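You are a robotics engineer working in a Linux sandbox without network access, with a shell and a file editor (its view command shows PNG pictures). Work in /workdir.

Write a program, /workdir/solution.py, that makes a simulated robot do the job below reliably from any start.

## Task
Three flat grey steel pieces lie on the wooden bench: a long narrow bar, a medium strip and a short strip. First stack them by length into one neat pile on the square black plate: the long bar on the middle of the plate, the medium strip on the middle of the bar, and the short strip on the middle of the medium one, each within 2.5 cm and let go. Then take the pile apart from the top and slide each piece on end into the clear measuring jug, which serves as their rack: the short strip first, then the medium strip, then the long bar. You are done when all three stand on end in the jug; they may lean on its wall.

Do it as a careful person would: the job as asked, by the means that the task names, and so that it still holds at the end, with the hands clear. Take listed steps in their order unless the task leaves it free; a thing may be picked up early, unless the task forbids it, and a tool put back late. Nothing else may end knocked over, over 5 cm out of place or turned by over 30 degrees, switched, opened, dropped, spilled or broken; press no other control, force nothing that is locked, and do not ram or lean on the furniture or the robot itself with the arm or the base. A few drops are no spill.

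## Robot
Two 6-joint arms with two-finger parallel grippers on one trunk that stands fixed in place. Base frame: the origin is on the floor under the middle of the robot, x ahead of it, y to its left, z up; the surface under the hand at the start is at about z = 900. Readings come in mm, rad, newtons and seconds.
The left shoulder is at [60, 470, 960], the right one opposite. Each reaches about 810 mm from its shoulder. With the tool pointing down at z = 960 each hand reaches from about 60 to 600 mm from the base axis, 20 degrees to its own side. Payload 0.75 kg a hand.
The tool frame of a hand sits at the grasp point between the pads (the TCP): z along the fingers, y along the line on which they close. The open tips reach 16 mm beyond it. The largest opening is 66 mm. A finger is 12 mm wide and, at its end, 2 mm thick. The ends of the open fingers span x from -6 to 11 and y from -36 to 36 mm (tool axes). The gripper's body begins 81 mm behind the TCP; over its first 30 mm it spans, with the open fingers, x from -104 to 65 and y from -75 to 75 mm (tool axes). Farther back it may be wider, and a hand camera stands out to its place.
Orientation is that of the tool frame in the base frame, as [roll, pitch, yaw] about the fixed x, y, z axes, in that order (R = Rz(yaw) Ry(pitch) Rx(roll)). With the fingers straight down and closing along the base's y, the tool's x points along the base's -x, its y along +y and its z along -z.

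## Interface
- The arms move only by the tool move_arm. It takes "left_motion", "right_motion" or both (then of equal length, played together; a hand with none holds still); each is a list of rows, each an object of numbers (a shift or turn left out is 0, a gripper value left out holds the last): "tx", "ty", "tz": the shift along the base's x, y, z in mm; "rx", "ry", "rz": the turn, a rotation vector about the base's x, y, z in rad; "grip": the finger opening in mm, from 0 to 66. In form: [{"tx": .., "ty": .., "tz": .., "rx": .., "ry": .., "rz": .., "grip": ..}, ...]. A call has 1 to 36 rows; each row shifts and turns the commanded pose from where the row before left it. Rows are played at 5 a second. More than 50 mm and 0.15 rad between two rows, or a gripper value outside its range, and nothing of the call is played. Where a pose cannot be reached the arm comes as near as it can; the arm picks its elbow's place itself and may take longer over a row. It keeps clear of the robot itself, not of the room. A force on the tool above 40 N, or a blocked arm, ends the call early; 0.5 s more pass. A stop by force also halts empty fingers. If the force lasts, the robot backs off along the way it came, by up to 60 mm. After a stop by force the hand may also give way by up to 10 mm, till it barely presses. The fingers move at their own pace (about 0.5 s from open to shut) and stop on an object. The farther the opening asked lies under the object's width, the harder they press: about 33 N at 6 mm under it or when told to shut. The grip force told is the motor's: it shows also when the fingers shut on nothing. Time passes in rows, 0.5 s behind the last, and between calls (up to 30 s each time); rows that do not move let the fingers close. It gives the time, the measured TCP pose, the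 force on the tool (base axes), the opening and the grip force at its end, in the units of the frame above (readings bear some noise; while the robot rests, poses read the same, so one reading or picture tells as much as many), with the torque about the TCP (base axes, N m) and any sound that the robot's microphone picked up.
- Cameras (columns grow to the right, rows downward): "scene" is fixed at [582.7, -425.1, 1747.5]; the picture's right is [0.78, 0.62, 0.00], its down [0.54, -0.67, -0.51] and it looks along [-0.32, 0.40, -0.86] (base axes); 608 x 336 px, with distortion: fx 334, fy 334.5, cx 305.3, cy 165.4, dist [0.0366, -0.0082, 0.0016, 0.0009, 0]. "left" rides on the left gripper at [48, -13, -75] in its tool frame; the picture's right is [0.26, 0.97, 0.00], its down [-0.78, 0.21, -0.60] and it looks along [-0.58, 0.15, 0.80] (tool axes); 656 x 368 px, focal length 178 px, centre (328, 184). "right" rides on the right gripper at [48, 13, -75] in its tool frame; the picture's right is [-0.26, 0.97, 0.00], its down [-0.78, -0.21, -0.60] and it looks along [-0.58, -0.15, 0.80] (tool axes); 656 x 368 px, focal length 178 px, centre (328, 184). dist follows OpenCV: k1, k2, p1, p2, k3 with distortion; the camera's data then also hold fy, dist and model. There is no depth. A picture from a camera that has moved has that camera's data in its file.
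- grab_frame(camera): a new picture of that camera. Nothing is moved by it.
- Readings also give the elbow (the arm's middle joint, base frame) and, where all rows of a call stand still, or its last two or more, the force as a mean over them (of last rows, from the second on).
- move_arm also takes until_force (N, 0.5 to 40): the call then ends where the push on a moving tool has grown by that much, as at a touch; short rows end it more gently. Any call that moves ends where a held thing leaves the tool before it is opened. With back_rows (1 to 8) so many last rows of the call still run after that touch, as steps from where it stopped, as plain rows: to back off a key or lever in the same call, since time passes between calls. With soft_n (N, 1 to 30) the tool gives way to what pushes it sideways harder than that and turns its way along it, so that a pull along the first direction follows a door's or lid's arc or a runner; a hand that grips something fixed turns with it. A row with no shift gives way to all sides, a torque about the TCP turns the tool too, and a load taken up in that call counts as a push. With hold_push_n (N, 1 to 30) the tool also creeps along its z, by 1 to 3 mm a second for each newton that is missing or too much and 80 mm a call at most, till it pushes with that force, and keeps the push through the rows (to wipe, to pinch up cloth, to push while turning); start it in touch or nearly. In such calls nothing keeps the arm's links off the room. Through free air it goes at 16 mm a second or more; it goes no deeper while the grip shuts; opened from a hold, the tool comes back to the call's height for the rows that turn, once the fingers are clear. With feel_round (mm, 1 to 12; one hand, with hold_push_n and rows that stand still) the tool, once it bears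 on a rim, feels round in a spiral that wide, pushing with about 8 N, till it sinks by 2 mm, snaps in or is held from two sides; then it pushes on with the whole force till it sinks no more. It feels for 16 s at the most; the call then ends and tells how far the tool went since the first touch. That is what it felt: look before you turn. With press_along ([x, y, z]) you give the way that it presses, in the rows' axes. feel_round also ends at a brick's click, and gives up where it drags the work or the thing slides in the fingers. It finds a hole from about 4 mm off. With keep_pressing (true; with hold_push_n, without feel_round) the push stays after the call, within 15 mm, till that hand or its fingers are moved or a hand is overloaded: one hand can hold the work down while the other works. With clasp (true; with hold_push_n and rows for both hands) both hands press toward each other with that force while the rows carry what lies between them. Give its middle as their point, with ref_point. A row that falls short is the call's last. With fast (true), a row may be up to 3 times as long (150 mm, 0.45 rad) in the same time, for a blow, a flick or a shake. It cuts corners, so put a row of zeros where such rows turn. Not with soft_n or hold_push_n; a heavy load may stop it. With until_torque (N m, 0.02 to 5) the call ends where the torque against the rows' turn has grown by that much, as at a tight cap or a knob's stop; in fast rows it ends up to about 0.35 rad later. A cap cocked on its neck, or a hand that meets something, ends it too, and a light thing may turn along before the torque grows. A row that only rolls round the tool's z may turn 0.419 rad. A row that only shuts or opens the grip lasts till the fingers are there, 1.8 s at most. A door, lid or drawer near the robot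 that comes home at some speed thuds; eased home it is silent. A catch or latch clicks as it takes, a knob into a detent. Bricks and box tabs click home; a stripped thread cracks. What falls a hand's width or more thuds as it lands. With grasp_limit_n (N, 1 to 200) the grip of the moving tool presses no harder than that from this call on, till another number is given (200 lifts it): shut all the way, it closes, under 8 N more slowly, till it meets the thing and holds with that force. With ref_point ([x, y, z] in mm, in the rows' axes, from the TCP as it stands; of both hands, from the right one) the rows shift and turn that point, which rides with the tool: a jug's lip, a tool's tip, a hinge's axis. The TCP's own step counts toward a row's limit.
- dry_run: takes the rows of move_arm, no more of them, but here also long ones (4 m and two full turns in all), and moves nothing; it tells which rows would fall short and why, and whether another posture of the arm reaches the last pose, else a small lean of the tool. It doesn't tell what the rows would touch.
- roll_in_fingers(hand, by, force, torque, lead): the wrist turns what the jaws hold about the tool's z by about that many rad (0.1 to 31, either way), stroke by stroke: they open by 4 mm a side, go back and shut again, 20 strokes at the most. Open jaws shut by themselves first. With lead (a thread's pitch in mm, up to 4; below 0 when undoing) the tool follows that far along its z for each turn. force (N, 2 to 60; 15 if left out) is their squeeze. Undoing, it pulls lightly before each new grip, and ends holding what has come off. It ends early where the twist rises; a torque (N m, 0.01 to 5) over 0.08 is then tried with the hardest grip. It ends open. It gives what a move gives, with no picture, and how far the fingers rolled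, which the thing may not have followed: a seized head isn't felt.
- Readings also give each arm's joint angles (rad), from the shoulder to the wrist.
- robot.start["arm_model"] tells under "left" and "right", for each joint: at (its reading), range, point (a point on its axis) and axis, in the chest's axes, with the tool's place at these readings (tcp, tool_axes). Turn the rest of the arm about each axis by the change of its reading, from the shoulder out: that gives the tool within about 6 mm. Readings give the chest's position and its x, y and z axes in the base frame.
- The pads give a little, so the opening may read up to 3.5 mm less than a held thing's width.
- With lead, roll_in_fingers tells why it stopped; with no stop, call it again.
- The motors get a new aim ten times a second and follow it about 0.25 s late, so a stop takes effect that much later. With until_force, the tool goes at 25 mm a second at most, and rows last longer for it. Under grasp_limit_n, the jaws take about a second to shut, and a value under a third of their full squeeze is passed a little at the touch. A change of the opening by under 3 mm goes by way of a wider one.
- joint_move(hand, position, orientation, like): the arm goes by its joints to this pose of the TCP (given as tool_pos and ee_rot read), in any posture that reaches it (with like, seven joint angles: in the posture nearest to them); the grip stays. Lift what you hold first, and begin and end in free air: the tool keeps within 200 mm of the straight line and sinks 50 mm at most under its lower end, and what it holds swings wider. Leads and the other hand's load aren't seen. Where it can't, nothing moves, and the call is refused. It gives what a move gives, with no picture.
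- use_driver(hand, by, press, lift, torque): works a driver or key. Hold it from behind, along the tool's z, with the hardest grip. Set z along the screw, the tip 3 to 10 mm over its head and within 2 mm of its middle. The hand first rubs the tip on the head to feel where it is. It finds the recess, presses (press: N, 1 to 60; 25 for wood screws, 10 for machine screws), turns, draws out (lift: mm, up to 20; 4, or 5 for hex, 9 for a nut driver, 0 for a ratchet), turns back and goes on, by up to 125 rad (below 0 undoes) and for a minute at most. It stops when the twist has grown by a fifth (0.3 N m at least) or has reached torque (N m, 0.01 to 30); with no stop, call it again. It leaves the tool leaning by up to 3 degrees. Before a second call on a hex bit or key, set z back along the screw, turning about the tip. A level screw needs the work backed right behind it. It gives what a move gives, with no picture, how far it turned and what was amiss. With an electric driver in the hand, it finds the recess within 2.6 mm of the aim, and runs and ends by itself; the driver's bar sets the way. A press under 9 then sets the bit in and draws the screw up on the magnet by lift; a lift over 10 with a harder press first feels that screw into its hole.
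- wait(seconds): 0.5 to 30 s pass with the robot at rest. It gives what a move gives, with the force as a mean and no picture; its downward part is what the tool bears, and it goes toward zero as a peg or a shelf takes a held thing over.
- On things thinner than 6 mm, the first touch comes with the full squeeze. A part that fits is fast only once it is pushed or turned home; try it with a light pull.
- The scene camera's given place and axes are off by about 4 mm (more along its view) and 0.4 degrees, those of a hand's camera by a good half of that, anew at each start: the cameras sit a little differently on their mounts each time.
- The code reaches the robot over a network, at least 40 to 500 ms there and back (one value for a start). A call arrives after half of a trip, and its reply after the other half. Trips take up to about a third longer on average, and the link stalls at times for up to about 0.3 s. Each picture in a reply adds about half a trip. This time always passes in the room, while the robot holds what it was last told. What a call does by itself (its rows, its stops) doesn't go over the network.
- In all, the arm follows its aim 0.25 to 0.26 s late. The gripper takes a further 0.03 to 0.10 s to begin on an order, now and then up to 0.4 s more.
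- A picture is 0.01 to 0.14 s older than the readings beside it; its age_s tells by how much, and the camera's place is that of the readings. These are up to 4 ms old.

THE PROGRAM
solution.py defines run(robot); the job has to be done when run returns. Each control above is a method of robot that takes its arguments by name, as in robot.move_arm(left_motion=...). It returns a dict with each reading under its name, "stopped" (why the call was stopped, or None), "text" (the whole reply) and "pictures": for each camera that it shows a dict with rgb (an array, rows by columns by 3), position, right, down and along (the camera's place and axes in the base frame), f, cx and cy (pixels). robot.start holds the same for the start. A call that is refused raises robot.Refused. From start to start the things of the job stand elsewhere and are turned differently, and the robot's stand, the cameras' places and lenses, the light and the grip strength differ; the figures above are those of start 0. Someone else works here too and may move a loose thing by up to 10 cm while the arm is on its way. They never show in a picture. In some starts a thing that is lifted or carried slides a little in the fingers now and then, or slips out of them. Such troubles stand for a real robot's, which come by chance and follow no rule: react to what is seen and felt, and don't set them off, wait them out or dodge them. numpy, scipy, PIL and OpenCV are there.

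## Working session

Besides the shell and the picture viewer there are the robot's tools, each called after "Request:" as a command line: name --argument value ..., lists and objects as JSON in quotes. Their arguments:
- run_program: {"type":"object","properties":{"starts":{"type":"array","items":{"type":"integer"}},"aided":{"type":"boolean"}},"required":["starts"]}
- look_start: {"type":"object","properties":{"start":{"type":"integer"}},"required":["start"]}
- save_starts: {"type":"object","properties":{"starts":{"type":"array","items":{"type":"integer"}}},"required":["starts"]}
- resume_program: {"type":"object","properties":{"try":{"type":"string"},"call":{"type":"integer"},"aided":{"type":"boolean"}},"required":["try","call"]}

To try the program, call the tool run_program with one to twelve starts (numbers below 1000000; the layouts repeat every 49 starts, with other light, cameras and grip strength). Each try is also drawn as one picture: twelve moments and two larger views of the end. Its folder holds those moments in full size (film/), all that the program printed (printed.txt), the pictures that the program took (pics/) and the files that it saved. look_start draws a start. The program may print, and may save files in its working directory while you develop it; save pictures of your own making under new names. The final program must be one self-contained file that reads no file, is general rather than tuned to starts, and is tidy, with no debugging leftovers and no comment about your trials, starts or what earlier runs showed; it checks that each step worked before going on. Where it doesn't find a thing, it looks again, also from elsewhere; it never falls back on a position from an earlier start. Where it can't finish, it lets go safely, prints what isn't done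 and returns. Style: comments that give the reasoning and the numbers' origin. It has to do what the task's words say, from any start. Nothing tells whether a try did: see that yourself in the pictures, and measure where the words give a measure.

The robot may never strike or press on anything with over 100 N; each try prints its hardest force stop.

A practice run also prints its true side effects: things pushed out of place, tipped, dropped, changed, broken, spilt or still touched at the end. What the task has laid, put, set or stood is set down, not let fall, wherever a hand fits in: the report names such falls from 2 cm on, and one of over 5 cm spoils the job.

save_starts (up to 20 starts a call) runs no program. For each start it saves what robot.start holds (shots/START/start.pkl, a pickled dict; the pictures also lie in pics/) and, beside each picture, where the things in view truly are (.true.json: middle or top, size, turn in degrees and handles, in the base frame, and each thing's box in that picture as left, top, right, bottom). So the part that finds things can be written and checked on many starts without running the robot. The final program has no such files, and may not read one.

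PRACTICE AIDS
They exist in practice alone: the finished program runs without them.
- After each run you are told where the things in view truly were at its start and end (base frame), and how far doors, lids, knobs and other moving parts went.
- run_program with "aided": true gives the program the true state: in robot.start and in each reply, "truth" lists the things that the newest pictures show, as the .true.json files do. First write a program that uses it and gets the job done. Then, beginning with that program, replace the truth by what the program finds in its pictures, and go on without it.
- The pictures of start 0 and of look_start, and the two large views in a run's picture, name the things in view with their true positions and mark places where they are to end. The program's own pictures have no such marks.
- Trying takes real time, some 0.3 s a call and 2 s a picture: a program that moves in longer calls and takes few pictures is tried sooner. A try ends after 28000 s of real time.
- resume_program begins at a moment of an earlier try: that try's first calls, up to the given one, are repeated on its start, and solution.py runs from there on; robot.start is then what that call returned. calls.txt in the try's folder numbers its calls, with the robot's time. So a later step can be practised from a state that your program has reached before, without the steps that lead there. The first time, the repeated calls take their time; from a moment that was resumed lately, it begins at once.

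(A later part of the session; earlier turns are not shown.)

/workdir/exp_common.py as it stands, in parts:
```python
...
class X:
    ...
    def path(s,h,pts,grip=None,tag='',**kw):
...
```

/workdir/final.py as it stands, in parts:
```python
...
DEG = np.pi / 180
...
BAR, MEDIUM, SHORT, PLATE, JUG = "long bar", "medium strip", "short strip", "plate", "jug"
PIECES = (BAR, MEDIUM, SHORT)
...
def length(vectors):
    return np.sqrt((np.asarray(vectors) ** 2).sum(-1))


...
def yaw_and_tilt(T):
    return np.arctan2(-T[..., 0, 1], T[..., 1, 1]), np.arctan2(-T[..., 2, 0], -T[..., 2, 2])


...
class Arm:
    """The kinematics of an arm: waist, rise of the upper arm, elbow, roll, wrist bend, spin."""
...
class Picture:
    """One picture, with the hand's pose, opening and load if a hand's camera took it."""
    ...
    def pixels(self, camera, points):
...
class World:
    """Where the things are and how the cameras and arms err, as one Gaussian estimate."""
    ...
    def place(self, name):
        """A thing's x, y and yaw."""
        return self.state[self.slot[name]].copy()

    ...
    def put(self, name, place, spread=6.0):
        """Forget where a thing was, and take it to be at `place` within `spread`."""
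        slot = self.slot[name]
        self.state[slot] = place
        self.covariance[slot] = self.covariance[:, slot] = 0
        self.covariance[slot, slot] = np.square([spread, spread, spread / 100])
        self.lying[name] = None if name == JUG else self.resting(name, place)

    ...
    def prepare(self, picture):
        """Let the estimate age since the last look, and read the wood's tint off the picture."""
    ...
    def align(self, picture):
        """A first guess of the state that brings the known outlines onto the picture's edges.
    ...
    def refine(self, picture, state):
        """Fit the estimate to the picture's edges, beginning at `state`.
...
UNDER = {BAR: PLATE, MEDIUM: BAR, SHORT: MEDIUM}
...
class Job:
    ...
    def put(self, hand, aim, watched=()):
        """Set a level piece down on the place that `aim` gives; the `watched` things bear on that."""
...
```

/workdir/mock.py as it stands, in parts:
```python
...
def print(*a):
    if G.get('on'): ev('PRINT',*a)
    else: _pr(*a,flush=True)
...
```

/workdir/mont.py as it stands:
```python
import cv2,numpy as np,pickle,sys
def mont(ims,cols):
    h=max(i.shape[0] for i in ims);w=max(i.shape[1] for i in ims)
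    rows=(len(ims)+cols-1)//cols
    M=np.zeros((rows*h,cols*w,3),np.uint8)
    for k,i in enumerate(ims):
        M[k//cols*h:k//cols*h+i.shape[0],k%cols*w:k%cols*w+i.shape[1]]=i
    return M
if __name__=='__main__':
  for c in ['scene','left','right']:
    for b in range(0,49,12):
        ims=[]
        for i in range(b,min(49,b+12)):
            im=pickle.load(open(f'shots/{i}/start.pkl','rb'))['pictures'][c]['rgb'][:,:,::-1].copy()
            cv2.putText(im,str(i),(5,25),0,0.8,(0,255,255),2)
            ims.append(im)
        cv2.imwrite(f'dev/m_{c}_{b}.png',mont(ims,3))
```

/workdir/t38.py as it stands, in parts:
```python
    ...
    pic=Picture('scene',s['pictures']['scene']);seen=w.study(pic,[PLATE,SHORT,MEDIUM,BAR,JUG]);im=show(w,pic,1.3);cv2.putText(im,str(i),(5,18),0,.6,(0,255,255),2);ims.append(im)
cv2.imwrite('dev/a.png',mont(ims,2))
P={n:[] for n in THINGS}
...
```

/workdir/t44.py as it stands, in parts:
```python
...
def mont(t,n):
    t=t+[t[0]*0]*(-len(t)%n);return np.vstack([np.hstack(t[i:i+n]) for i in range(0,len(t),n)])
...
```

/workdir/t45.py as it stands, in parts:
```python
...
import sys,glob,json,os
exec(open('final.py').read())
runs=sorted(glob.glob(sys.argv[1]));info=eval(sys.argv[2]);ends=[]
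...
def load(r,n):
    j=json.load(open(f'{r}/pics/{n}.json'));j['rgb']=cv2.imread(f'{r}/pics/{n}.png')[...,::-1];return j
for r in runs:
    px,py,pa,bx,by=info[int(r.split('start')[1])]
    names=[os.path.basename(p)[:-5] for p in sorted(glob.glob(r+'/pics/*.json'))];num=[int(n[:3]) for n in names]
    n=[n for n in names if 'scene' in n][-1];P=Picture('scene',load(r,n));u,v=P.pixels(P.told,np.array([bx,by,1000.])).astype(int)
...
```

View /workdir/dev/end.png

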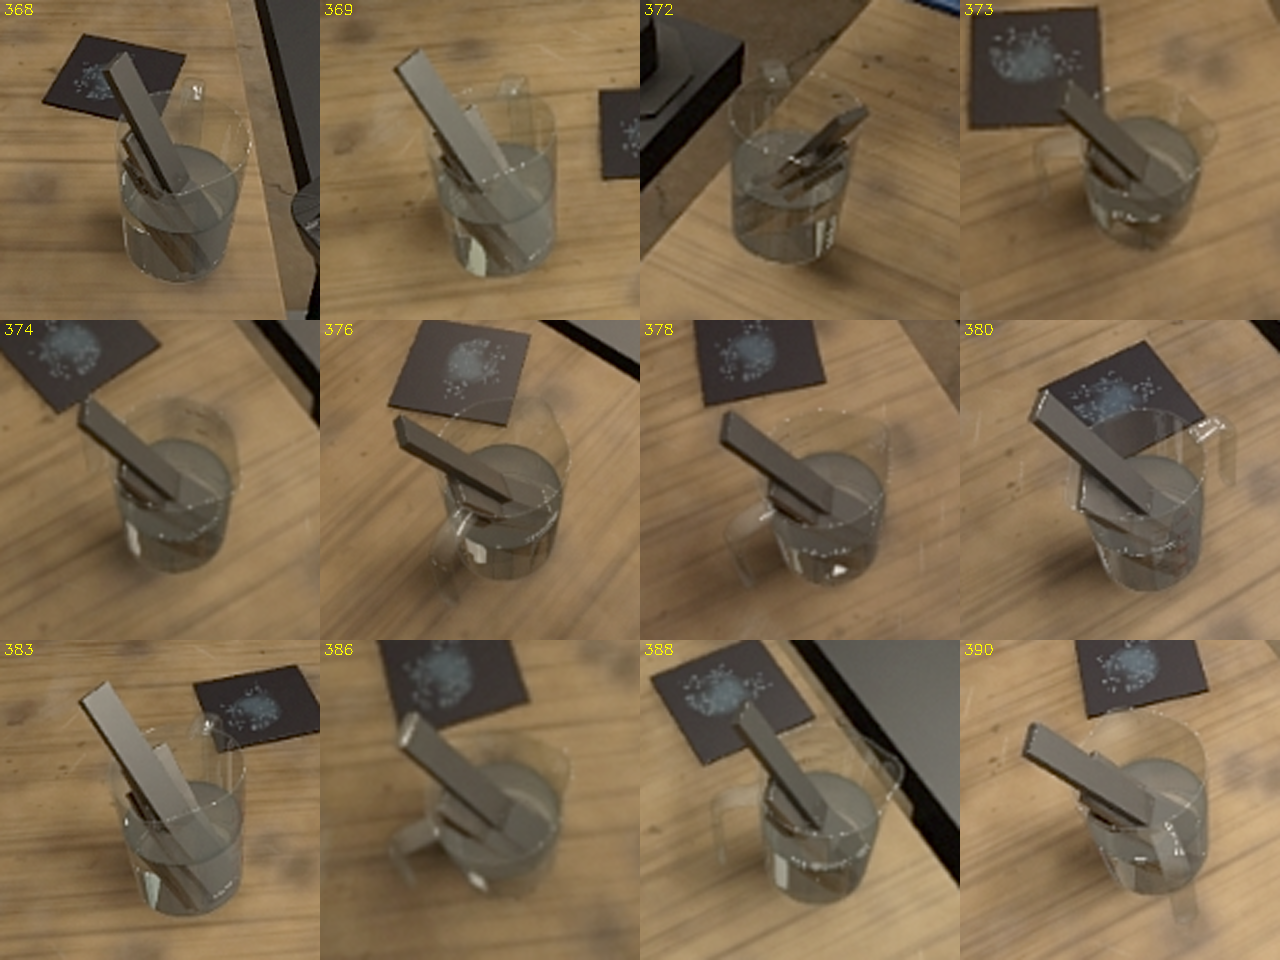

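```bash
cd /workdir && export OMP_NUM_THREADS=1; cat > t46.py <<'E'
"""Each piece measured where it is on top; jug after the 1st and 2nd piece. python t46.py 'runs/036*' "{start:(plate x,y,yaw, bar end x,y)}" """
import sys,glob,json,os
exec(open('final.py').read())
from dv import load as L0
st=L0(0)[0]
runs=sorted(glob.glob(sys.argv[1]));info=eval(sys.argv[2]);ends=[]
def gam(im,g=.6): return (255*(im/255.)**g).astype(np.uint8)
def load(r,n):
    j=json.load(open(f'{r}/pics/{n}.json'));j['rgb']=cv2.imread(f'{r}/pics/{n}.png')[...,::-1];return j
for r in runs:
    px,py,pa,bx,by=info[int(r.split('start')[1])]
    names=[os.path.basename(p)[:-5] for p in sorted(glob.glob(r+'/pics/*.json'))];num=[int(n[:3]) for n in names]
    ks=[i for i in range(8,len(names)-1) if 'scene' in names[i] and num[i+1]==num[i]+1 and 'scene' not in names[i+1]]
    chk=[i for i in range(ks[0],len(names)) if 'scene' in names[i] and i-2 in ks and num[i]-num[i-1]>15]
    c=[i for i in range(max(ks[0]-7,0),ks[0]) if num[i+1]-num[i]>=17 and 'scene' not in names[i]][-1]
    for i in chk[:2]:
        n=names[i];P=Picture('scene',load(r,n));u,v=P.pixels(P.told,np.array([bx,by,975.])).astype(int)
        h=int(105*P.focal[0]/length(P.told[:3,3]-[bx,by,1000]))
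        pad=cv2.copyMakeBorder(cv2.imread(f'{r}/pics/{n}.png'),200,200,200,200,0)
        a=cv2.resize(gam(pad[v+200-h:v+200+h,u+200-h:u+200+h],.7),(212,212),interpolation=cv2.INTER_CUBIC)
        cv2.putText(a,r[-3:]+' '+n[:3],(3,14),0,.5,(0,255,255),1);ends.append(a)
    at={};ok={}
    for top,i in ((BAR,chk[1]+1),(MEDIUM,chk[0]+1),(SHORT,c)):
        side=names[i][4:];w=World({s:Arm(s,st) for s in('left','right')});pic=Picture(side,load(r,names[i]))
        w.readings={side:pic.told@np.linalg.inv(w.arms[side].mount)};yaw=yaw_and_tilt(w.readings[side])[0]
        w.put(PLATE,[px,py,pa*DEG],.3)
        for m in PIECES[:PIECES.index(top)+1]: w.put(m,at.get(m,[px,py,yaw]),10. if m==top else 1.)
        for _ in range(3): w.prepare(pic);conf=w.refine(pic,w.align(pic))
        at[top]=w.place(top);ok[top]=top in conf and PLATE in conf
    at[PLATE]=np.array([px,py,0])
    print(r[-3:],'offsets mm (bar, medium, short)',[round(float(length((at[m]-at[UNDER[m]])[:2])),1) if ok[m] else 'not measured' for m in PIECES])
t=ends+[ends[0]*0]*(-len(ends)%6);cv2.imwrite('dev/end.png',np.vstack([np.hstack(t[i:i+6]) for i in range(0,len(t),6)]))
E
python t46.py 'runs/036*' "{368:(406,40,-18,360,276),369:(319,-73,-4,515,53),372:(518,59,-70,410,282),373:(513,51,-107,476,225),374:(415,-55,8,451,190),376:(373,60,118,510,222),378:(468,-28,-13,508,222),380:(441,-89,-90,513,72),383:(360,-147,12,462,113),386:(526,95,12,496,283),388:(338,-94,-90,369,116),390:(446,-57,-14,547,173)}"
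```

```text
368 offsets mm (bar, medium, short) [2.6, 0.7, 3.0]
369 offsets mm (bar, medium, short) [4.5, 1.9, 2.8]
372 offsets mm (bar, medium, short) [6.4, 10.5, 11.5]
373 offsets mm (bar, medium, short) [3.2, 1.2, 5.0]
374 offsets mm (bar, medium, short) [2.8, 'not measured', 'not measured']
376 offsets mm (bar, medium, short) [4.6, 1.8, 1.2]
378 offsets mm (bar, medium, short) [1.3, 2.3, 2.7]
380 offsets mm (bar, medium, short) [0.9, 1.0, 1.7]
383 offsets mm (bar, medium, short) [2.8, 2.5, 4.3]
386 offsets mm (bar, medium, short) [0.3, 0.1, 1.0]
388 offsets mm (bar, medium, short) [5.7, 3.0, 0.5]
390 offsets mm (bar, medium, short) [2.5, 4.9, 1.3]
```

View /workdir/dev/end.png

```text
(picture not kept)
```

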